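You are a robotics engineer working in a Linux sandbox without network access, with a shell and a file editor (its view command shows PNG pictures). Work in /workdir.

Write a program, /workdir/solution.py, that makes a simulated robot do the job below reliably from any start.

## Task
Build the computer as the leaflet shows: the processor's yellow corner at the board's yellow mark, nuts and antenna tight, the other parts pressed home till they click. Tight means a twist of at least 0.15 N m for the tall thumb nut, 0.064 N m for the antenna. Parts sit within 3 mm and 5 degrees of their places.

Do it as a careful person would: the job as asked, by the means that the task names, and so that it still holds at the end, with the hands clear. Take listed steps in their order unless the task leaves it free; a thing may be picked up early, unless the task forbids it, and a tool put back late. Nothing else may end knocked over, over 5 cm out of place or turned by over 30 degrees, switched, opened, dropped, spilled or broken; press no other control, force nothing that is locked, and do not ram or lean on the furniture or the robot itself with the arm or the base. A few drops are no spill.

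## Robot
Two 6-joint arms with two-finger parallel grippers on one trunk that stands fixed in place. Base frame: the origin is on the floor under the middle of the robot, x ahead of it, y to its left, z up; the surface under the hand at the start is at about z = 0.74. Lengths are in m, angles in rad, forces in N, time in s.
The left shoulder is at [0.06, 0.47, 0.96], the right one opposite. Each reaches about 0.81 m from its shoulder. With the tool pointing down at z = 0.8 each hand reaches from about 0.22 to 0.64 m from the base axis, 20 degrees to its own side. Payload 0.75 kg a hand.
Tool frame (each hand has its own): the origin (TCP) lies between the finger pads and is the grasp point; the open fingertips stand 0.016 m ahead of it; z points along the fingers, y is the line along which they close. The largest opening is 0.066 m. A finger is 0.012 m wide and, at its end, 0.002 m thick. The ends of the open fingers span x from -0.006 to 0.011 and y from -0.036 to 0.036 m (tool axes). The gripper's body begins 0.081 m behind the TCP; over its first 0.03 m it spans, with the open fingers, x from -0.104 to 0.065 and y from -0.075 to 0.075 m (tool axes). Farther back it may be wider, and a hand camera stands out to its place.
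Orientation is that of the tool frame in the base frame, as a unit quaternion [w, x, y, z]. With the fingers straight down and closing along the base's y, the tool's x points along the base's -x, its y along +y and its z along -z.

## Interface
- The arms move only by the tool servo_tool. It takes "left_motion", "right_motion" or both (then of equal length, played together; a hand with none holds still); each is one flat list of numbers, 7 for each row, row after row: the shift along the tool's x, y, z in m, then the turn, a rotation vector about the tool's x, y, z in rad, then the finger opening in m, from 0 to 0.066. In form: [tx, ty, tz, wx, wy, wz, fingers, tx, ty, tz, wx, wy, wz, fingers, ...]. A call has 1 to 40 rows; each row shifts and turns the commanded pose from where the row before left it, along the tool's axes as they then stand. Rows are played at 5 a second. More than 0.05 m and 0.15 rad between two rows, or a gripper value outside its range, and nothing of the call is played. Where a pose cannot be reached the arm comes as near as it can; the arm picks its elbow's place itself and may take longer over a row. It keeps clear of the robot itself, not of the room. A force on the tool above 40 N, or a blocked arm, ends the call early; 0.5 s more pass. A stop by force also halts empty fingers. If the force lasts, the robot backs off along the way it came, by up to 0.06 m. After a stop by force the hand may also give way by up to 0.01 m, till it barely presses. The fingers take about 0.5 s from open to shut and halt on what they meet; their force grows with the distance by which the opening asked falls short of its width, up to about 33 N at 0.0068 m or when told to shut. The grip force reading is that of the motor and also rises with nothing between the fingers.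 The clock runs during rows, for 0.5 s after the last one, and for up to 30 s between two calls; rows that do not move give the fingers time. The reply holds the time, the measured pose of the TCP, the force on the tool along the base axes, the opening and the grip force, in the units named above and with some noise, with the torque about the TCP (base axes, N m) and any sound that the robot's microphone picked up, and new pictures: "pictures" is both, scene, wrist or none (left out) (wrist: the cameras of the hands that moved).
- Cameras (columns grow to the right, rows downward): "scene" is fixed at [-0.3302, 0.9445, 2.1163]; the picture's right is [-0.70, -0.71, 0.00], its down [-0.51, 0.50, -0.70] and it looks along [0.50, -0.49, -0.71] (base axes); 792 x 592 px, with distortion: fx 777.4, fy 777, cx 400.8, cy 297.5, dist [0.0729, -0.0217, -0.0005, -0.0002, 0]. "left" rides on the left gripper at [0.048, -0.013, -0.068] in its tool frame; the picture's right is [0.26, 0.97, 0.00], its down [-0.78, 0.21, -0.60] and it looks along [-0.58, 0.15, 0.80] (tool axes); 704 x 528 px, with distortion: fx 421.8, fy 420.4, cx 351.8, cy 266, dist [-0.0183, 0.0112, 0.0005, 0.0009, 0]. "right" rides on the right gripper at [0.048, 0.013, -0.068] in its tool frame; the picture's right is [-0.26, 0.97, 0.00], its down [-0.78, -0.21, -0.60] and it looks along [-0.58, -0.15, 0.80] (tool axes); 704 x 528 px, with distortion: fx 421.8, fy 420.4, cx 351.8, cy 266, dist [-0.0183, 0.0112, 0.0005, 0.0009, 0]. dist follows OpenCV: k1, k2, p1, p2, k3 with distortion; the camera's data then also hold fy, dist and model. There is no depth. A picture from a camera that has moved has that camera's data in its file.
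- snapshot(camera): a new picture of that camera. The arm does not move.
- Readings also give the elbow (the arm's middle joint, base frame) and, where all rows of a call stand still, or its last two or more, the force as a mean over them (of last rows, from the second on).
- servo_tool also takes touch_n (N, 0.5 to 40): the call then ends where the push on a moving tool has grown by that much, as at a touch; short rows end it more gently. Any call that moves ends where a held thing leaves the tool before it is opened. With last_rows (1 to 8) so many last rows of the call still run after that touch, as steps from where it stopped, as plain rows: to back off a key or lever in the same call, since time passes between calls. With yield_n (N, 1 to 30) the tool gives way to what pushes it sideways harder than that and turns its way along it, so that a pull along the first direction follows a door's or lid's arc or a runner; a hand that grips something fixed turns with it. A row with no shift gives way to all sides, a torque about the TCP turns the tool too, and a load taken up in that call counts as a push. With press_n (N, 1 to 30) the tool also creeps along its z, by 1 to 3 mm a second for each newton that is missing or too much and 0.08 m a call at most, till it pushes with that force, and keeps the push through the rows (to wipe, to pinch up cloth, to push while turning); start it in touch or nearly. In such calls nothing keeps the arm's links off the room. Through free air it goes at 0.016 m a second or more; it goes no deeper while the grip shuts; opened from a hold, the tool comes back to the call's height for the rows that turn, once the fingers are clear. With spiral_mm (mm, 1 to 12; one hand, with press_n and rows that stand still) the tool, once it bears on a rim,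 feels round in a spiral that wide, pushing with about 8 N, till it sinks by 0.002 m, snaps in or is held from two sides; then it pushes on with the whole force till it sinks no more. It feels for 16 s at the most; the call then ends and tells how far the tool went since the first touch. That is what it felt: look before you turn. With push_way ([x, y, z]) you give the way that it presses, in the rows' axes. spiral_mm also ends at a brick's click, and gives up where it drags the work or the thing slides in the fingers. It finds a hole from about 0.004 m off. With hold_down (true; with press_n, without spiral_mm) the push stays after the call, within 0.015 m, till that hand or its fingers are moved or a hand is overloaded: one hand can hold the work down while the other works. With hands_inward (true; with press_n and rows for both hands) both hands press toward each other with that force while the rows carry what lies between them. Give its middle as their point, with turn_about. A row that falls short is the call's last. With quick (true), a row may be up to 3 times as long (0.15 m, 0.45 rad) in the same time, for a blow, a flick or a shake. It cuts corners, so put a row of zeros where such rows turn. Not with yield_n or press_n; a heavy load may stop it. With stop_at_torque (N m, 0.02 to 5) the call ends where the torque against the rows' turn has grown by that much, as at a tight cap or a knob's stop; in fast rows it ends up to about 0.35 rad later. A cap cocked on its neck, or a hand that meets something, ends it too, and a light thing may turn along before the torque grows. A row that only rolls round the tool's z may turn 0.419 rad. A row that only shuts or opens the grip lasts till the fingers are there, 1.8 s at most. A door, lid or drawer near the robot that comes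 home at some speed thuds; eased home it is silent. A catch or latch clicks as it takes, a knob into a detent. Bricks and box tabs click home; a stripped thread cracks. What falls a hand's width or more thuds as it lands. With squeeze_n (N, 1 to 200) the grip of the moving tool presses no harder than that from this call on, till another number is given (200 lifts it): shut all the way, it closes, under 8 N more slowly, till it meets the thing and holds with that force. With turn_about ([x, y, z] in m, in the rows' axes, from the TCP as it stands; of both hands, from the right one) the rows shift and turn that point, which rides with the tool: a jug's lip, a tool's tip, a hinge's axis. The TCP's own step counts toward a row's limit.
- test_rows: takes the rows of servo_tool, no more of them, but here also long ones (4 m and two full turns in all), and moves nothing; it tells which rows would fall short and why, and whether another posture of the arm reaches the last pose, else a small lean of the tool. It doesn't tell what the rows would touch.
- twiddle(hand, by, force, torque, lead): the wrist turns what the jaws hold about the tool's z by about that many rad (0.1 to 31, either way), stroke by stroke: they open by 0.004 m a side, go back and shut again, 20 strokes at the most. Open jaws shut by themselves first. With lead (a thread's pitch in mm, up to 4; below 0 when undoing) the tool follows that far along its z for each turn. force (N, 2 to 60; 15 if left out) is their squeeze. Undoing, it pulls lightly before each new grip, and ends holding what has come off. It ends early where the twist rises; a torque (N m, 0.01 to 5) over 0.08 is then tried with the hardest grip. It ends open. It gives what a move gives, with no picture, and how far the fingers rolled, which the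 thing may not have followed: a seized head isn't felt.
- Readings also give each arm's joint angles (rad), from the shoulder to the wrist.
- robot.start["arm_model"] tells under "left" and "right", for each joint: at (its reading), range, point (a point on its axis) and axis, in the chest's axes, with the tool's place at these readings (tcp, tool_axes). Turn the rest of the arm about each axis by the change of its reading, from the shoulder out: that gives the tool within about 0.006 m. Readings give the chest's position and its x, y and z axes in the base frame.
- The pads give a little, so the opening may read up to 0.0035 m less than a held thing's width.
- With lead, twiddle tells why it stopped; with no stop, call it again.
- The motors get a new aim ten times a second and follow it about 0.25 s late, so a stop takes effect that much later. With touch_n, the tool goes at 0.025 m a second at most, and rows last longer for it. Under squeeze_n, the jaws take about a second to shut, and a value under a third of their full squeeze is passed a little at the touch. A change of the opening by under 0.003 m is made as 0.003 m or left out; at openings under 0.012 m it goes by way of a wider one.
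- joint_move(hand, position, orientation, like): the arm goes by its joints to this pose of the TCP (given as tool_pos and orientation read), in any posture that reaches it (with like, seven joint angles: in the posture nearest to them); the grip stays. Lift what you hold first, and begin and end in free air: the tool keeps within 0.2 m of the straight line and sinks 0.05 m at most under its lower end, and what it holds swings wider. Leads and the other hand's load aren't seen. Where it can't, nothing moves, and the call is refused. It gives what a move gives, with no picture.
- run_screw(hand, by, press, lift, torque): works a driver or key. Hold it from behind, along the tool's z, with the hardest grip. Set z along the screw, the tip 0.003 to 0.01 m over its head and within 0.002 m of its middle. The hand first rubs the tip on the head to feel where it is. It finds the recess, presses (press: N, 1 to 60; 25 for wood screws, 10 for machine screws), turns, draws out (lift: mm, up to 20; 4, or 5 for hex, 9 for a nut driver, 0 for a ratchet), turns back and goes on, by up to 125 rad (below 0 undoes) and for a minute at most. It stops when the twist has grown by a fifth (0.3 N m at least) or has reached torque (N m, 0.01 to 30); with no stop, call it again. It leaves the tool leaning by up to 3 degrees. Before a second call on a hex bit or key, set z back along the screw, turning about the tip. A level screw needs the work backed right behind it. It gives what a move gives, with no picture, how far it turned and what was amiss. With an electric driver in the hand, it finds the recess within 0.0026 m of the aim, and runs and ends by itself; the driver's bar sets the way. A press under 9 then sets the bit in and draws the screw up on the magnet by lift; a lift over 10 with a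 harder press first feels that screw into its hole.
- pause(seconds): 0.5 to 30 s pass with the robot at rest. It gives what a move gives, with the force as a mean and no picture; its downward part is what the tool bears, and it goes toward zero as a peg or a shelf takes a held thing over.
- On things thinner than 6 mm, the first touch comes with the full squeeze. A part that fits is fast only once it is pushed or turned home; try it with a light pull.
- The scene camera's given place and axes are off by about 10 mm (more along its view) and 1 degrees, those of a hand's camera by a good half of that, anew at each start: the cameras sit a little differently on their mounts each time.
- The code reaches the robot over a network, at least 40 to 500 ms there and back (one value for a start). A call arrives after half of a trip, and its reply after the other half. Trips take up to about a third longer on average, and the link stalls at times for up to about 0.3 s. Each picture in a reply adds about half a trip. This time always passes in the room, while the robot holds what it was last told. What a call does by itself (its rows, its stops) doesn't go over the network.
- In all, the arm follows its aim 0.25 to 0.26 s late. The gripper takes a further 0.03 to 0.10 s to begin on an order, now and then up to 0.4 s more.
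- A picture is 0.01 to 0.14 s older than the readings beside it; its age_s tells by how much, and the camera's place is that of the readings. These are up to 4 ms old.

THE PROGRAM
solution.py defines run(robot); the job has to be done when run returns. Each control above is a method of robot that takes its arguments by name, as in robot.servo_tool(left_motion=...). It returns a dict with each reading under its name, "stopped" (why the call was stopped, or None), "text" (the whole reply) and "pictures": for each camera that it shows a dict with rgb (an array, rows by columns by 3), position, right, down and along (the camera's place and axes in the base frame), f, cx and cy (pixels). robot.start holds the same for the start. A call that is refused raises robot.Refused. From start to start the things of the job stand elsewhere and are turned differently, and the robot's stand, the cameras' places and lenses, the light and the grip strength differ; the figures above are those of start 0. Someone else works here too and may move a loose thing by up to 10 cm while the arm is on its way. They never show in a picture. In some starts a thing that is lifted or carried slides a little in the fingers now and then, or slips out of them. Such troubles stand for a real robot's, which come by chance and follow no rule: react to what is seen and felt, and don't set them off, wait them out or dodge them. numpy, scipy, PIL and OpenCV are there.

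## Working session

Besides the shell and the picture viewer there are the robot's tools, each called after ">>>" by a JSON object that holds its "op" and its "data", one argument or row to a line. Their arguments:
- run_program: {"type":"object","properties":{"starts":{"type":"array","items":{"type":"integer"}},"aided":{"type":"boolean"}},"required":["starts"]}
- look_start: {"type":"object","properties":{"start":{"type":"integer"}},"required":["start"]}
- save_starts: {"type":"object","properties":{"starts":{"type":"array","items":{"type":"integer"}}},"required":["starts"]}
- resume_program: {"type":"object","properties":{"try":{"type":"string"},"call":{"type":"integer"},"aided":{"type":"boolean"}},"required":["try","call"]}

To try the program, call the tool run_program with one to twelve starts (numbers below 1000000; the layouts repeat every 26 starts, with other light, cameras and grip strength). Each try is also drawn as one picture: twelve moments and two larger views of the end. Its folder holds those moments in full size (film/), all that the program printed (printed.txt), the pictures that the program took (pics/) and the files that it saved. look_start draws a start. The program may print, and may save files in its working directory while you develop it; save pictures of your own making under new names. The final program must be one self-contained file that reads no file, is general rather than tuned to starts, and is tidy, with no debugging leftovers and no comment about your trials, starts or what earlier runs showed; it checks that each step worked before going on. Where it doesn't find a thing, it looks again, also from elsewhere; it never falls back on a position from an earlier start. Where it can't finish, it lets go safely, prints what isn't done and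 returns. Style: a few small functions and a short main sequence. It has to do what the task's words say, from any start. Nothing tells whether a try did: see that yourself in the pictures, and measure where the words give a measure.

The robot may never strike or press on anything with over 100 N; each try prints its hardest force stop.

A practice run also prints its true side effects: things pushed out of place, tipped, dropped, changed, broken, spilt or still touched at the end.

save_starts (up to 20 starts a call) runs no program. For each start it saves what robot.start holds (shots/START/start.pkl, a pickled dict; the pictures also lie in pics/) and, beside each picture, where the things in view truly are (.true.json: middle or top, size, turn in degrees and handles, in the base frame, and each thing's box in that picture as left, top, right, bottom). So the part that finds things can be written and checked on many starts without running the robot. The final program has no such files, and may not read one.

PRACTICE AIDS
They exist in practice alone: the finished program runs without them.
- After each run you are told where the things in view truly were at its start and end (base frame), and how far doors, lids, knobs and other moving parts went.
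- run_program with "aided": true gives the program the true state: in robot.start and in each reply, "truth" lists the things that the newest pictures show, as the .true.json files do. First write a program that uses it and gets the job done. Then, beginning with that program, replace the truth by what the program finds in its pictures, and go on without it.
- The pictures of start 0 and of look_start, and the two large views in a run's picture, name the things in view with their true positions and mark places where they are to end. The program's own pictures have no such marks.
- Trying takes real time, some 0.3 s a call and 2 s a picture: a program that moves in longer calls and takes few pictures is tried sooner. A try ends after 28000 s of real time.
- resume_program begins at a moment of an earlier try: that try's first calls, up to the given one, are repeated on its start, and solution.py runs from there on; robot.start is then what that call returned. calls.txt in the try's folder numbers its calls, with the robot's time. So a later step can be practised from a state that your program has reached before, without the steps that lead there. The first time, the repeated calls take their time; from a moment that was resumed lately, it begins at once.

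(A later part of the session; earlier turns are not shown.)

```bash
cd /workdir && wc -l src/* && cat src/a_* src/b_* src/c_*
```

```text
   81 src/a_geometry.py
   94 src/b_solids.py
  133 src/c_parts.py
  236 src/d_vision.py
  101 src/e_belief.py
  201 src/f_arms.py
  123 src/g_moves.py
  160 src/h_desk.py
  132 src/i_finding.py
  244 src/j_taking.py
  158 src/k_fitting.py
   98 src/l_main.py
 1761 total
"""Builds the toy computer of the leaflet with two soft arms and their hand cameras.

Every part, the board and the fingers are known as 3D shapes. Fitting their edges to the hand
camera's pictures tells where a part stands, how it sits in the fingers and where its seat is.
"""
import copy
import itertools

import cv2
import numpy as np
from scipy.spatial.transform import Rotation

MM, DEG = 1e-3, np.pi / 180
TABLE_Z = 0.74
X, Y, Z = np.eye(3)
norm = np.linalg.norm


# ---------------------------------------------------------------- poses

def rot(vector):
    return cv2.Rodrigues(np.asarray(vector, float))[0]


def rotvec(R):
    return Rotation.from_matrix(R[:3, :3]).as_rotvec()


def pose(R=np.eye(3), p=(0, 0, 0)):
    T = np.eye(4)
    T[:3, :3], T[:3, 3] = R, p
    return T


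def shift(x=0.0, y=0.0, z=0.0):
    return pose(p=(x, y, z))


def turn(axis, angle):
    return pose(rot(axis * angle))


def inv(T):
    return pose(T[:3, :3].T, -T[:3, :3].T @ T[:3, 3])


def apply(T, points):
    return np.asarray(points) @ T[:3, :3].T + T[:3, 3]


def twist_of(T):
    return np.r_[T[:3, 3], rotvec(T)]


def moved(T, twist):
    """T shifted and turned along its own axes."""
    return T @ pose(rot(twist[3:]), twist[:3])


def adjoint(T):
    """Maps a small twist in T's own axes to the same motion in the axes that T is given in."""
    R, p = T[:3, :3], T[:3, 3]
    return np.block([[R, np.cross(p, R.T).T], [np.zeros((3, 3)), R]])


def yaw_of(T):
    return np.arctan2(T[1, 0] - T[0, 1], T[0, 0] + T[1, 1])


def on_table(x, y, yaw, z=0.0):
    return shift(x, y, TABLE_Z + z) @ turn(Z, yaw)


def wrap(angle, period=2 * np.pi):
    return (angle + period / 2) % period - period / 2


def spread(mm, degrees):
    """Standard deviations of a twist, one column for each of its six ways."""
    return np.diag(np.r_[np.ones(3) * mm * MM, np.ones(3) * degrees * DEG])


# ---------------------------------------------------------------- shapes

DULL, OUTLINED, SHARP = range(3)


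class Solid:
    """A convex piece between two rings of corners (mm), with a colour. Pictures show none of its edges, its outline or all."""

    def __init__(self, lower, upper, colour, look=SHARP):
        lower, upper = np.array(lower, float) * MM, np.array(upper, float) * MM
        n = len(lower)
        ring, after = np.arange(n), (np.arange(n) + 1) % n
        self.corners, self.colour, self.look = np.r_[lower, upper], np.array(colour, float), look
        sides = np.cross(upper[after] - lower, upper - lower[after])
        caps = [np.cross(c - c[0], c[after] - c[0]).sum(0) for c in (lower, upper)]
        normals = np.r_[sides, caps]
        middles = np.r_[(lower + upper + lower[after] + upper[after]) / 4, [lower.mean(0), upper.mean(0)]]
        normals *= np.sign(np.sum(normals * (middles - self.corners.mean(0)), 1))[:, None]
        self.normals = normals / norm(normals, axis=1)[:, None]
        self.offsets = np.sum(self.normals * middles, 1)
        self.edges = self.corners[np.r_[np.c_[ring, after], np.c_[ring, after] + n, np.c_[after, after + n]]]
        self.edge_faces = np.r_[np.c_[ring, ring * 0 + n], np.c_[ring, ring * 0 + n + 1], np.c_[ring, after]]

    def placed(self, T):
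        twin = copy.copy(self)
        twin.corners, twin.edges, twin.normals = apply(T, self.corners), apply(T, self.edges), self.normals @ T[:3, :3].T
        twin.offsets = self.offsets + twin.normals @ T[:3, 3]
        return twin


def prism(outline, z, colour, taper=1.0, look=SHARP):
    outline = np.array(outline, float)
    top = outline.mean(0) + (outline - outline.mean(0)) * taper
    return Solid([(*p, z[0]) for p in outline], [(*p, z[1]) for p in top], colour, look)


def box(x, y, z, colour, look=SHARP):
    """Each extent is a pair (from, to), or a half size about zero."""
    x, y = [(-e, e) if np.isscalar(e) else e for e in (x, y)]
    return prism([(x[0], y[0]), (x[1], y[0]), (x[1], y[1]), (x[0], y[1])], z, colour, look=look)


def rounded(x, y, z, bevel, colour):
    """A box with all its edges cut off."""
    def ring(inset, height):
        a, b, c = x - inset, y - inset, bevel - 0.41 * inset
        return [(u * p, v * q, height) for u, v in ((1, 1), (-1, 1), (-1, -1), (1, -1)) for p, q in [(a, b - c), (a - c, b)][::u * v]]

    rings = [ring(bevel, z[0]), ring(0, z[0] + bevel), ring(0, z[1] - bevel), ring(bevel, z[1])]
    return [Solid(a, b, colour, OUTLINED) for a, b in zip(rings, rings[1:])]


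def post(x, y, radius, z, colour, taper=1.0, sides=20, look=SHARP):
    a = np.arange(sides) * 2 * np.pi / sides
    return prism(np.c_[x + radius * np.cos(a), y + radius * np.sin(a)], z, colour, taper, look)


def frame(x, y, inner, outer, z, colour, floor=None):
    """Four walls round a pocket, whose bottom may have a colour of its own."""
    (a, b), (c, d) = inner, outer
    pieces = [((-c, -a), (-d, d)), ((a, c), (-d, d)), ((-a, a), (-d, -b)), ((-a, a), (b, d))]
    walls = [box(np.add(u, x), np.add(v, y), z, colour) for u, v in pieces]
    return walls + ([box((x - a, x + a), (y - b, y + b), (z[0], z[1] - 2.5), floor, DULL)] if floor else [])


def pierced(x, radius, half, z, colour, sides=16):
    """A plate with a round hole in its middle."""
    a = np.arange(sides + 1) * 2 * np.pi / sides
    rays = np.c_[np.cos(a), np.sin(a)]
    inner, outer = rays * radius + (x, 0), rays / np.abs(rays).max(1)[:, None] * half + (x, 0)
    return [prism([inner[k], outer[k], outer[k + 1], inner[k + 1]], z, colour) for k in range(sides)]


class Shape:
    """Solids that move together."""

    def __init__(self, solids):
        self.solids = solids
        self.first_face = first = np.cumsum([0] + [len(s.normals) for s in solids])[:-1]
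        self.corners = np.concatenate([s.corners for s in solids])
        self.first_corner = np.cumsum([0] + [len(s.corners) for s in solids])[:-1]
        self.normals = np.concatenate([s.normals for s in solids])
        self.offsets = np.concatenate([s.offsets for s in solids])
        self.edges = np.concatenate([s.edges for s in solids])
        self.edge_faces = np.concatenate([s.edge_faces + k for s, k in zip(solids, first)])
        a, b = self.normals[self.edge_faces.T]
        self.looks = np.minimum(np.concatenate([[s.look] * len(s.edges) for s in solids]), np.where(np.sum(a * b, 1) > 0.8, OUTLINED, SHARP))
        self.low, self.high = self.corners.min(0), self.corners.max(0)

    def distance(self, points):
        """How far points lie outside the shape, at least."""
        beyond = points @ self.normals.T - self.offsets
        return np.maximum.reduceat(beyond, self.first_face, 1).min(1)


# ---------------------------------------------------------------- the kit (mm; x away from the robot, y left)

TABLE, GREEN, GOLD, CREAM = (160, 192, 218), (50, 112, 76), (182, 155, 65), (235, 238, 225)
RED, WHITE, GREY, BLUE = (160, 58, 52), (215, 222, 222), (175, 190, 197), (53, 102, 175)
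YELLOW, TRAY, CAGE, STEEL = (215, 190, 68), (78, 82, 88), (140, 150, 160), (195, 198, 200)
BLACK, BRASS, COPPER, ORANGE = (50, 53, 58), (115, 95, 35), (120, 72, 45), (185, 108, 55)
TEAL, PURPLE, SHROUD, DARK = (50, 145, 157), (112, 70, 175), (75, 82, 93), (22, 24, 26)
ALLOY = (160, 163, 163)
DECK, PCB, STUD = 10.5, 20.0, 46.0


def tint(colour, factor):
    return tuple(np.multiply(colour, factor))


def slot(x, y, inner, outer, colour):
    return frame(x, y, inner, outer, (PCB, PCB + 6.8), colour, tint(colour, 0.5))


def board():
    solids = [box((-169.4, 79.2), (-181.4, 117.2), (3, DECK), TRAY), box((-162.6, 72.4), (-118.3, 109.6), (PCB - 0.3, PCB), GREEN),
              *frame(0, 0, (21, 21), (25, 25), (PCB, 25.5), CREAM), box(21, 21, (PCB, 22.6), tint(CREAM, 0.85)),
              box(18, 18, (22.6, 22.7), GOLD), prism([(-18.7, 35.2), (-35.2, 35.2), (-35.2, 18.7)], (PCB, PCB + 0.1), YELLOW),
              *slot(-90, 20, (2.6, 45.1), (4.55, 48.4), GREY), *slot(-150, 35, (2.6, 17.6), (4.55, 20.9), BLUE),
              *frame(-122, -96.1, (31.5, 11.7), (35, 13.9), (PCB, 22.5), BLACK),
              *frame(-80.1, -155, (2.8, 6.5), (7.9, 12), (DECK, 22.5), STEEL, DARK),
              post(-140.1, -155, 5.85, (DECK, 20.6), BRASS, sides=6), post(-140.1, -155, 2.85, (20.6, 27.8), BRASS)]
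    for s in (-1, 1):
        solids += slot(-2.1, 58 * s, (66, 2.55), (69.3, 4.55), WHITE) + slot(-2.1, 81 * s, (66, 2.55), (69.3, 4.55), RED)
        solids += [post(STUD * s, 0, 4.95, (PCB, 28), tint(GREEN, 0.8)), post(STUD * s, 0, 4.95, (28, 28.1), STEEL),
                   post(STUD * s, 0, 3, (28.1, 42), STEEL)]
        solids += frame(19.9, -151.4 + 15.5 * s, (35.6, 4.6), (41.9, 12), (DECK, 32.7), CAGE, DARK)
    return solids + [box((-22, 61.8), (-155, -147.8), (DECK, 32.7), CAGE)]


def processor():
    return [box(18, 18, (0, 0.4), GOLD, DULL), box(19.9, 19.9, (0.4, 1.9), GREEN, OUTLINED), box(16.75, 16.75, (1.9, 5.1), GREEN, DULL),
            box(16.75, 16.75, (5.1, 5.2), ALLOY), prism([(-15.5, 15.5), (-4.4, 15.5), (-15.5, 4.4)], (5.8, 5.85), YELLOW)]


def pedestal():
    return [box(24.8, 24.8, (0, 3.6), TRAY, OUTLINED), box(12, 12, (3.6, 16), tint(TRAY, 0.7), DULL)]


def cooler():
    solids = [box(28, 28, (0, 5.2), COPPER), box(26, 26, (5.2, 5.7), tint(COPPER, 0.5), DULL)]
    solids += [box(28, (y - 0.75, y + 0.75), (5.2, 28), ALLOY, SHARP if abs(y) > 22 else DULL) for y in np.linspace(-27.25, 27.25, 15)]
    for s in (-1, 1):
        solids += pierced(STUD * s, 3.9, (10, 11), (0, 3), ALLOY) + [box((28 * s, 36 * s), 11, (0, 3), ALLOY)]
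    return solids


def nut():
    return [post(0, 0, 5.95, (0, 29.3), BLACK), post(0, 0, 10.45, (29.3, 39.1), BLACK), post(0, 0, 10.45, (39.1, 40), BLACK, 0.91),
            post(0, 0, 3.2, (40, 40.05), DARK)]


def fan():
    return [box(28, 28, (0, 15.5), BLACK), post(0, 0, 23, (15.5, 16), ORANGE, look=DULL)]


def memory(colour):
    labels = [box((5 * s, 55 * s), 3.6, (20.3, 27.2), BLACK) for s in (-1, 1)]
    return [box(64.5, 0.8, (0, 6), GOLD), box(66.2, 3.45, (6, 36), colour)] + labels


def drive():
    return [box(35, 4, (0, 100), TEAL)]


def flash():
    return [box(2.3, 6, (0, 12.2), STEEL)] + rounded(4.35, 9.35, (12.2, 51.2), 1.2, YELLOW)


def antenna():
    return [post(0, 0, 7.7, (0, 12), BRASS), post(0, 0, 6.75, (12, 52.5), BLACK, 0.965), post(0, 0, 6.5, (52.5, 93), BLACK, 0.66)]


def heat_sink():
    fins = [box(31, (y - 1.05, y + 1.05), (6.9, 15.1), PURPLE) for y in np.linspace(-9.95, 9.95, 5)]
    return fins + [box(31, 11, (0, 6.9), PURPLE), box(28, 10, (6.9, 13), tint(PURPLE, 0.4), DULL)]


def graphics_card():
    fans = [post(0, 0, 29, (0, 0.05), DARK, sides=28).placed(shift(-0.0258, 0.038 * s, 0.0395) @ turn(Y, -np.pi / 2)) for s in (-1, 1)]
    return fans + [box(0.8, 44, (0, 7), GOLD), box(0.9, 80, (7, 75), tint(GREEN, 0.5)), box((-25.8, -1), 79.7, (9.3, 71.8), SHROUD)]


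def sound_card():
    return [box(0.8, 16.6, (0, 7), GOLD), box(0.9, 49.7, (7, 55.7), BLUE, OUTLINED), box(3.8, 34.9, (8.3, 46.3), BLUE, OUTLINED)]


def rack(x, y, height):
    return [box(x, y, (0, height), TRAY)]


def memory_rack():
    return rack(75, 75, 20)


def drive_rack():
    return rack(43, 50, 22)


def holder():
    return rack(18, 55, 15)


def card_rack():
    return rack(55, 90, 26)


def trunk():
    """The room that the robot keeps its hands out of."""
    shoulders = [post(60, y, 115, (810, 1000), DARK, sides=12, look=DULL) for y in (-470, 470)]
    return shoulders + [box((-300, 160), 600, (740, 810), TABLE, DULL)]


def hand(gap):
    """Fingers, rail, cameras and wrist in the tool frame."""
    def strut(tip, knee, y, z):
        rings = ((tip, (0, 1.8), 17.6), (knee, y, z))
        return [[(x[0], y[0], z), (x[0], y[1], z), (x[1], y[1], z), (x[1], y[0], z)] for x, y, z in rings]

    pieces = [(*strut((8.5, 2), (19.55, 9.95), (4.9, 27), -39), SHARP), (*strut((-1.3, 3), (-25, -9.3), (6.4, 23.5), -48), SHARP)]
    for knuckle in ([(19, -36.5), (25, -45), (27.5, -51), (27, -57), (21, -60), (10, -42)],
                    [(-22, -40), (-30, -51), (-30, -57), (-21, -60), (-8, -46)], [(-21, -58), (21, -58), (21, -82), (-21, -82)]):
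        pieces.append(([(x, 5, z) for x, z in knuckle], [(x, 25, z) for x, z in knuckle], DULL))
    fingers = [Solid(*(np.array([a, b]) + (0, gap / MM / 2, 0)) * (1, s, 1), DARK, look) for a, b, look in pieces for s in (-1, 1)]
    body = [((-30, 24), 75, (-115, -81)), ((-104, -30), 25, (-160, -96)), ((-35, 35), 35, (-215, -115)), ((24, 62), 25, (-100, -86))]
    return fingers + [box(*extents, DARK, DULL) for extents in body]
```

```bash
cd /workdir && cat src/d_* src/e_*
```

```text
# ---------------------------------------------------------------- seeing

CHROMA = 2.0 * np.eye(3) - 1.0 / 3


class View:
    """One picture without its distortion. T is the camera's pose in the base frame."""

    def __init__(self, picture, T, gain=1.0, camera=None):
        self.T, self.camera = T, camera
        self.f, self.c = np.array([picture["f"], picture["fy"]]), np.array([picture["cx"], picture["cy"]])
        K = np.array([[self.f[0], 0, self.c[0]], [0, self.f[1], self.c[1]], [0, 0, 1]])
        self.size = np.array(picture["rgb"].shape[1::-1])
        maps = cv2.initUndistortRectifyMap(K, np.array(picture["dist"], float), None, K, tuple(self.size), cv2.CV_32F)
        rgb = cv2.remap(np.float32(picture["rgb"]), *maps, cv2.INTER_CUBIC, borderMode=cv2.BORDER_REPLICATE)
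        self.rgb = np.float32(rgb * gain)
        self.blurs = {}

    def blurred(self, sigma):
        if sigma not in self.blurs:
            self.blurs[sigma] = cv2.GaussianBlur(self.rgb, (0, 0), sigma) @ np.float32(CHROMA)
        return self.blurs[sigma]

    def sample(self, pixels, sigma):
        flat = np.float32(pixels.reshape(len(pixels), -1, 2))
        colours = cv2.remap(self.blurred(sigma), flat, None, cv2.INTER_LINEAR, borderMode=cv2.BORDER_REPLICATE)
        return colours.reshape(*pixels.shape[:-1], 3)

    def pixels(self, points):
        """Where points given in the camera's axes appear."""
        return points[..., :2] / np.maximum(points[..., 2:], 1e-3) * self.f + self.c

    def rays(self, pixels):
        return np.c_[(pixels - self.c) / self.f, np.ones(len(pixels))]

    def ground(self, pixels, height):
        """Where pixels lie on a level plane that far above the table."""
        rays = self.rays(pixels) @ self.T[:3, :3].T
        return self.T[:3, 3] + rays * ((TABLE_Z + height - self.T[2, 3]) / np.minimum(rays[:, 2], -1e-3))[:, None]

    def inside(self, pixels, margin=4):
        return np.all((pixels > margin) & (pixels < self.size - 1 - margin), -1)


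def render(view, scene, pixels):
    """Nearness (1 / depth), colour and owner of what `scene`, pairs of shape and pose, shows at pixels."""
    rays = view.rays(pixels)
    near, owner = np.zeros(len(rays)), np.full(len(rays), -1)
    colour = np.tile(np.array(TABLE, float), (len(rays), 1))
    u, v = np.ascontiguousarray(pixels.T)
    for index, (shape, T) in enumerate(scene):
        C = inv(view.T) @ T
        eye, corners = inv(C)[:3, 3], apply(C, shape.corners)
        seen = view.pixels(corners)
        low, high = np.minimum.reduceat(seen, shape.first_corner), np.maximum.reduceat(seen, shape.first_corner)
        shown = np.maximum.reduceat(corners[:, 2], shape.first_corner) > 0
        shown &= np.all((high > pixels.min(0)) & (low < pixels.max(0)), 1)
        for k in np.flatnonzero(shown):
            solid = shape.solids[k]
            mine = np.flatnonzero((u > low[k, 0]) & (u < high[k, 0]) & (v > low[k, 1]) & (v < high[k, 1]))
            room = solid.offsets - solid.normals @ eye
            front = room < 0
            if not len(mine) or not front.any():
                continue
            w = (solid.normals @ C[:3, :3].T / room[:, None]) @ rays[mine].T
            enter = w[front].min(0)
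            hit = enter > np.maximum(w[~front].max(0), near[mine])
            up = (solid.normals[front] @ T[2, :3])[w[front][:, hit].argmin(0)]
            near[mine[hit]], owner[mine[hit]] = enter[hit], index
            colour[mine[hit]] = solid.colour * (0.68 + 0.32 * np.maximum(up, -0.5))[:, None]
    return near, colour, owner


class Edges:
    """Points on the visible edges of the first body of a scene, with the step in colour expected across them."""

    def __init__(self, view, scene, spacing=4.0, most=900, margin=4):
        shape, T = scene[0]
        C = inv(view.T) @ T
        facing = (shape.offsets < shape.normals @ inv(C)[:3, 3])[shape.edge_faces].sum(1)
        ends = apply(C, shape.edges)
        ids = np.flatnonzero((facing > 0) & (facing <= shape.looks))
        depth = np.maximum(ends[ids, :, 2].mean(1), 0.04)
        length = norm(ends[ids, 1] - ends[ids, 0], axis=1) / depth * view.f[0]
        count = np.clip(np.round(length / spacing), length > 1.5, 150).astype(int)
        along = (np.arange(count.sum()) - np.repeat(np.cumsum(count) - count, count) + 0.5) / np.repeat(count, count)
        ids = np.repeat(ids, count)
        way = ends[ids, 1] - ends[ids, 0]
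        points = ends[ids, 0] + way * along[:, None]
        pixels = view.pixels(points)
        tangent = view.pixels(points + way * 1e-3) - pixels
        across = tangent[:, ::-1] * (-1, 1) / (norm(tangent, axis=1)[:, None] + 1e-12)
        keep = np.flatnonzero((points[:, 2] > 0.015) & view.inside(pixels, margin))
        step = np.zeros((len(points), 3))
        if len(keep):
            p, a = pixels[keep], across[keep]
            near, colour, owner = render(view, scene, np.r_[p, p + 1.2 * a, p - 1.2 * a])
            near, colour, owner = near.reshape(3, -1), colour.reshape(3, -1, 3), owner.reshape(3, -1)
            step[keep] = (colour[1] - colour[2]) @ CHROMA
            clear = (near[0] * (points[keep, 2] - 0.2 * MM) < 1) & np.any(owner[1:] == 0, 0)
            keep = keep[clear & (norm(step[keep], axis=1) > 0.15 * colour[1:].mean((0, 2)) + 12)]
        if len(keep) > most:
            keep = keep[np.linspace(0, len(keep) - 1, most).astype(int)]
        self.points, self.across, self.step = apply(inv(C), points[keep]), across[keep], step[keep]
        self.ids, self.along, self.count = ids[keep], along[keep], len(keep)

    def response(self, change):
        """How well changes in colour (edge points first, colour last) agree with the expected steps."""
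        size = norm(self.step, axis=1)
        along = np.einsum("n...c,nc->n...", change, np.float32(self.step / size[:, None]))
        agreement = along / (np.sqrt(np.einsum("...c,...c", change, change)) + 4)
        return (along.T / size).T * np.abs(agreement)

    def flow(self, view, C):
        """Pixels of the points with the body at C in the camera's axes, and their change per twist."""
        points = apply(C, self.points)
        n = self.across * view.f / points[:, 2:]
        pull = np.c_[n, -np.sum(n * points[:, :2], 1) / points[:, 2]] @ C[:3, :3]
        return view.pixels(points), np.c_[pull, np.cross(self.points, pull)]

    def match(self, view, pixels, reach):
        """Distance across each edge to the best step in the picture, and how good that step is."""
        offsets = np.arange(-reach - 1.5, reach + 1.6, 0.5)
        line = view.sample(pixels[:, None] + self.across[:, None] * offsets[:, None], 0.7)
        offsets, score = offsets[2:-2], self.response(line[:, 4:] - line[:, :-4])
        left, middle, right = score[:, :-2], score[:, 1:-1], score[:, 2:]
        peaks = np.clip(middle / 0.22, 0, 1) * (middle >= left) * (middle > right)
        best = np.argmax((peaks + 0.3 * middle * (peaks > 0)) * np.exp(-0.5 * (offsets[1:-1] / reach) ** 2), 1)
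        left, middle, right, peaks = [a[np.arange(self.count), best] for a in (left, middle, right, peaks)]
        fine = 0.25 * (left - right) / np.minimum(left - 2 * middle + right, -1e-6)
        return offsets[1:-1][best] + np.clip(fine, -0.25, 0.25), peaks * view.inside(pixels)


def search(view, scene, freedom):
    """The pose, within the spread `freedom` about its present one, at which the first body's edges fit best."""
    T, rng = scene[0][1], np.random.default_rng(0)
    edges = Edges(view, scene, 5.0, 220, -30)
    if edges.count < 10:
        return T
    C = inv(view.T) @ T
    sways, ways = np.linalg.svd(edges.flow(view, C)[1] @ freedom / np.sqrt(edges.count), full_matrices=False)[1:]
    if norm(sways) < 1.2:
        return T
    freedom, pool, scale, width = freedom @ ways.T, np.zeros((1, 6)), np.ones(6), np.clip(norm(sways) / 3, 1.0, 12)
    tries = 12000 if sways[2] > 12 else 1200
    while True:
        pool = np.r_[pool, pool[rng.integers(len(pool), size=tries)] + rng.normal(size=(tries, 6)) * scale * (sways > 0.5)]
        twists = pool @ freedom.T
        turned = C[:3, :3] @ Rotation.from_rotvec(twists[:, 3:]).as_matrix()
        points = (edges.points @ turned.reshape(-1, 3).T).reshape(edges.count, -1, 3) + apply(C, twists[:, :3])
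        pixels, across = view.pixels(points), edges.across[:, None] * max(width, 1.2)
        sigma = max(0.7, round(width * 0.6))
        change = view.sample(pixels + across, sigma) - view.sample(pixels - across, sigma)
        score = np.clip(edges.response(change) / 0.4, -0.3, 1).mean(0) - 0.003 * np.sum(pool ** 2, 1)
        pool = pool[np.argsort(-score)[:20]]
        if width < 0.9:
            return moved(T, freedom @ pool[0])
        scale = np.minimum(0.6, 1.2 * width / (sways + 1e-6))
        width, tries = width * 0.65, np.clip(tries // 2, 400, 2000)


def refine(view, scene, freedom, prior):
    """Fits the first body of the scene, which may leave `prior` by the twist freedom @ u with u ~ N(0, 1).

    Gives the share of its edge points that fit, their number, u and the covariance of u.
    """
    u = np.linalg.solve(freedom, twist_of(inv(prior) @ scene[0][1]))
    for step, reach in enumerate((4, 2.5, 1.5, 1.5)):
        edges = Edges(view, scene) if step % 2 == 0 else edges
        if not edges.count:
            return 0.0, 0, u, np.eye(6)
        pixels, flow = edges.flow(view, inv(view.T) @ scene[0][1])
        (distance, good), J, du = edges.match(view, pixels, reach), flow @ freedom, 0 * u
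        for _ in range(6):
            weight = 0.5 * good / (1 + ((distance - J @ du) / (0.45 * reach)) ** 2) ** 2
            normal = J.T @ (J * weight[:, None]) + np.eye(6)
            du = np.linalg.solve(normal, J.T @ (weight * distance) - u)
        u = u + du
        scene[0] = (scene[0][0], moved(prior, freedom @ u))
    return np.mean(good * (np.abs(distance) < 1.2)), edges.count, u, np.linalg.inv(normal)


def hues(rgb):
    """Colours in units in which about 1 is a clear difference, whatever the shade."""
    total = rgb.sum(-1) + 60
    return np.stack([np.log(total) / 0.4, (rgb[..., 0] - rgb[..., 1]) / total / 0.05, (rgb[..., 1] - rgb[..., 2]) / total / 0.05], -1)


def likeness(seen, expected):
    size = 1 + 0.2 * norm(expected[..., 1:], axis=-1)
    return np.exp(-0.5 * np.sum((seen - expected) ** 2, -1) / size ** 2)


def stencil(view, shape, T):
    """Points (in its own axes) that show a shape and the table round it, their hues and their weights."""
    corners = view.pixels(apply(inv(view.T) @ T, shape.corners))
    low, high = corners.min(0), corners.max(0)
    grid = np.stack(np.meshgrid(*np.linspace(low - 0.2 * (high - low), high + 0.2 * (high - low), 22).T), -1).reshape(-1, 2)
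    near, colour, owner = render(view, [(shape, T)], grid)
    on = owner == 0
    points = np.where(on[:, None], apply(view.T, view.rays(grid) / np.maximum(near, 1e-3)[:, None]), view.ground(grid, 0))
    round_it = cv2.dilate(np.uint8(on).reshape(22, 22), np.ones((5, 5))).ravel() > on
    kind = np.unique(np.round(hues(colour) / 2), axis=0, return_inverse=True)[1].ravel()
    weight = on / np.sqrt(np.bincount(kind)[kind])
    weight = 0.7 * weight / max(weight.sum(), 1e-9) + 0.3 * round_it / max(round_it.sum(), 1)
    keep = np.flatnonzero(weight)[::2]
    return apply(inv(T), points[keep]), hues(colour[keep]), weight[keep] / weight[keep].sum()


def spot(view, shape, yaws, scene, count=3):
    """The likeliest poses of a shape on the table by the colours of a picture, where `scene` hides nothing."""
    step = np.clip(np.min((shape.high - shape.low)[:2]) / 7, 4 * MM, 16 * MM)
    places = np.stack(np.meshgrid(np.arange(0.2, 0.9, step), np.arange(-0.7, 0.7, step), TABLE_Z), -1).reshape(-1, 3)
    pixels = view.pixels(apply(inv(view.T), places + (shape.high + shape.low) * Z / 2))
    shown = view.inside(pixels) & (norm(places - view.T[:3, 3], axis=1) < 0.62)
    places, pixels = places[shown], pixels[shown]
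    colours = hues(cv2.GaussianBlur(view.rgb, (0, 0), 1.0))
    busy = cv2.dilate(np.uint8(likeness(colours, hues(np.array(TABLE))) < 0.6), np.ones((7, 7)))
    places = places[busy[tuple(np.int32(pixels).T[::-1])] > 0]
    grid = np.stack(np.meshgrid(*[np.arange(0, n, 4.0) for n in view.size]), -1)
    free = render(view, scene, grid.reshape(-1, 2))[2].reshape(grid.shape[:2]) < 0
    colours[..., 0] += 99 * (cv2.resize(np.uint8(free), tuple(view.size), interpolation=cv2.INTER_NEAREST) == 0)
    cells, found = np.unique(np.round(places / 0.25), axis=0, return_inverse=True)[1].ravel(), []
    for here in (places[cells == k] for k in np.unique(cells)):
        for yaw in yaws:
            points, expected, weight = stencil(view, shape, on_table(*here.mean(0)[:2], yaw))
            pixels = view.pixels(apply(inv(view.T), points @ rot(Z * yaw).T) + (here @ view.T[:3, :3])[:, None])
            seen = cv2.remap(colours, np.float32(pixels), None, cv2.INTER_NEAREST, borderValue=99)
            score = (likeness(seen, np.float32(expected)) + 0.35 * (seen[..., 0] > 90)) @ weight
            found += [(score[k], *here[k, :2], yaw) for k in np.argsort(-score)[:30]]
    best = []
    for score, x, y, yaw in sorted(found, reverse=True):
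        if len(best) < count and all(norm((x, y) - T[:2, 3]) > 4 * step or abs(wrap(yaw - yaw_of(T))) > 1 for _, T in best):
            best.append((score, on_table(x, y, yaw)))
    return best


# ---------------------------------------------------------------- what is known, and how well

def planar(mm, degrees):
    return spread((mm, mm, 0), (0, 0, degrees))


class Body:
    """Something rigid whose pose `local` in the frame of its parent is estimated."""

    def __init__(self, world, name, solids=None):
        self.world, self.name, self.shape = world, name, solids and Shape(solids)
        self.parent = self.local = None
        self.slots = slice(len(world.cov), len(world.cov) + 6)
        world.cov = np.pad(world.cov, (0, 6))
        world.bodies.append(self)

    def put(self, parent, local, doubt):
        self.parent, self.local = parent, local
        self.world.cov[self.slots], self.world.cov[:, self.slots] = 0, 0
        self.loosen(doubt)

    def loosen(self, doubt):
        self.world.cov[self.slots, self.slots] += doubt @ doubt.T

    def doubts(self):
        """By how much it may have moved since it was last seen: as a rule, and at worst."""
        return [spread(0, 0)]

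    def correct(self, change):
        self.local = moved(self.local, change)

    def known(self):
        return self.local is not None and (self.parent is None or self.parent.known())

    def pose(self):
        return self.parent.pose() @ self.local if self.parent else self.local

    def jacobian(self):
        """Its twist, in its own axes, for a change of the whole estimate."""
        J = adjoint(inv(self.local)) @ self.parent.jacobian() if self.parent else np.zeros((6, len(self.world.cov)))
        J[:, self.slots] += np.eye(6)
        return J

    def family(self):
        """The body and what stands in it or is held by it."""
        return [self] + [b for b in self.world.bodies if b.parent is self and b.shape and b.local is not None]

    def whole(self):
        return Shape(self.shape.solids + [s.placed(b.local) for b in self.family()[1:] for s in b.shape.solids])


class World:
    """A Kalman filter over the poses of all things, the arms' joint errors and the cameras' mounts."""

    def __init__(self):
        self.bodies, self.cov = [], np.zeros((0, 0))

    def scene(self, without=()):
        return [(b.shape, b.pose()) for b in self.bodies if b.shape and b.known() and b not in without]

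    def estimate(self):
        return self.cov.copy(), [dict(vars(b)) for b in self.bodies]

    def restore(self, estimate):
        self.cov = estimate[0].copy()
        for body, state in zip(self.bodies, estimate[1]):
            vars(body).update(state)

    def measure(self, view, body, least):
        """Searches a picture for a body; gives the share of its edges that fit, and learns from them if it is at least `least`."""
        view.T, T = view.camera.pose(), body.pose()
        scene = [(body.whole(), T)] + self.scene(body.family())
        J = body.jacobian() - adjoint(inv(T) @ view.T) @ view.camera.jacobian()
        freedom = np.linalg.cholesky(J @ self.cov @ J.T + spread(0.1, 0.04) ** 2)
        scene[0] = (scene[0][0], search(view, scene, freedom))
        share, count, u, left = refine(view, scene, freedom, T)
        DEBUG(view, scene, body, share, count, u)
        share *= count >= 20 and norm(u) < 6
        if share >= least:
            gain = np.linalg.solve(freedom, J @ self.cov).T
            self.cov = self.cov - gain @ (np.eye(6) - left) @ gain.T
            for b in self.bodies:
                if b.local is not None:
                    b.correct(gain[b.slots] @ u)
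        return share

    def fit(self, body, *views, doubts=None, least=0.35):
        """Fits a body to pictures of one moment, allowing for the least doubt that explains them; gives the best share, or 0."""
        before = after = self.estimate()
        best = [0.0]
        for doubt, enough in zip(doubts or body.doubts(), (1, 0.65, 0.5)):
            if np.mean(best) < enough:
                body.loosen(doubt)
                shares = [self.measure(view, body, least) for view in views]
                if max(shares) >= least and np.mean(shares) > 1.15 * np.mean(best):
                    best, after = shares, self.estimate()
                self.restore(before)
        self.restore(after)
        return max(best)
```

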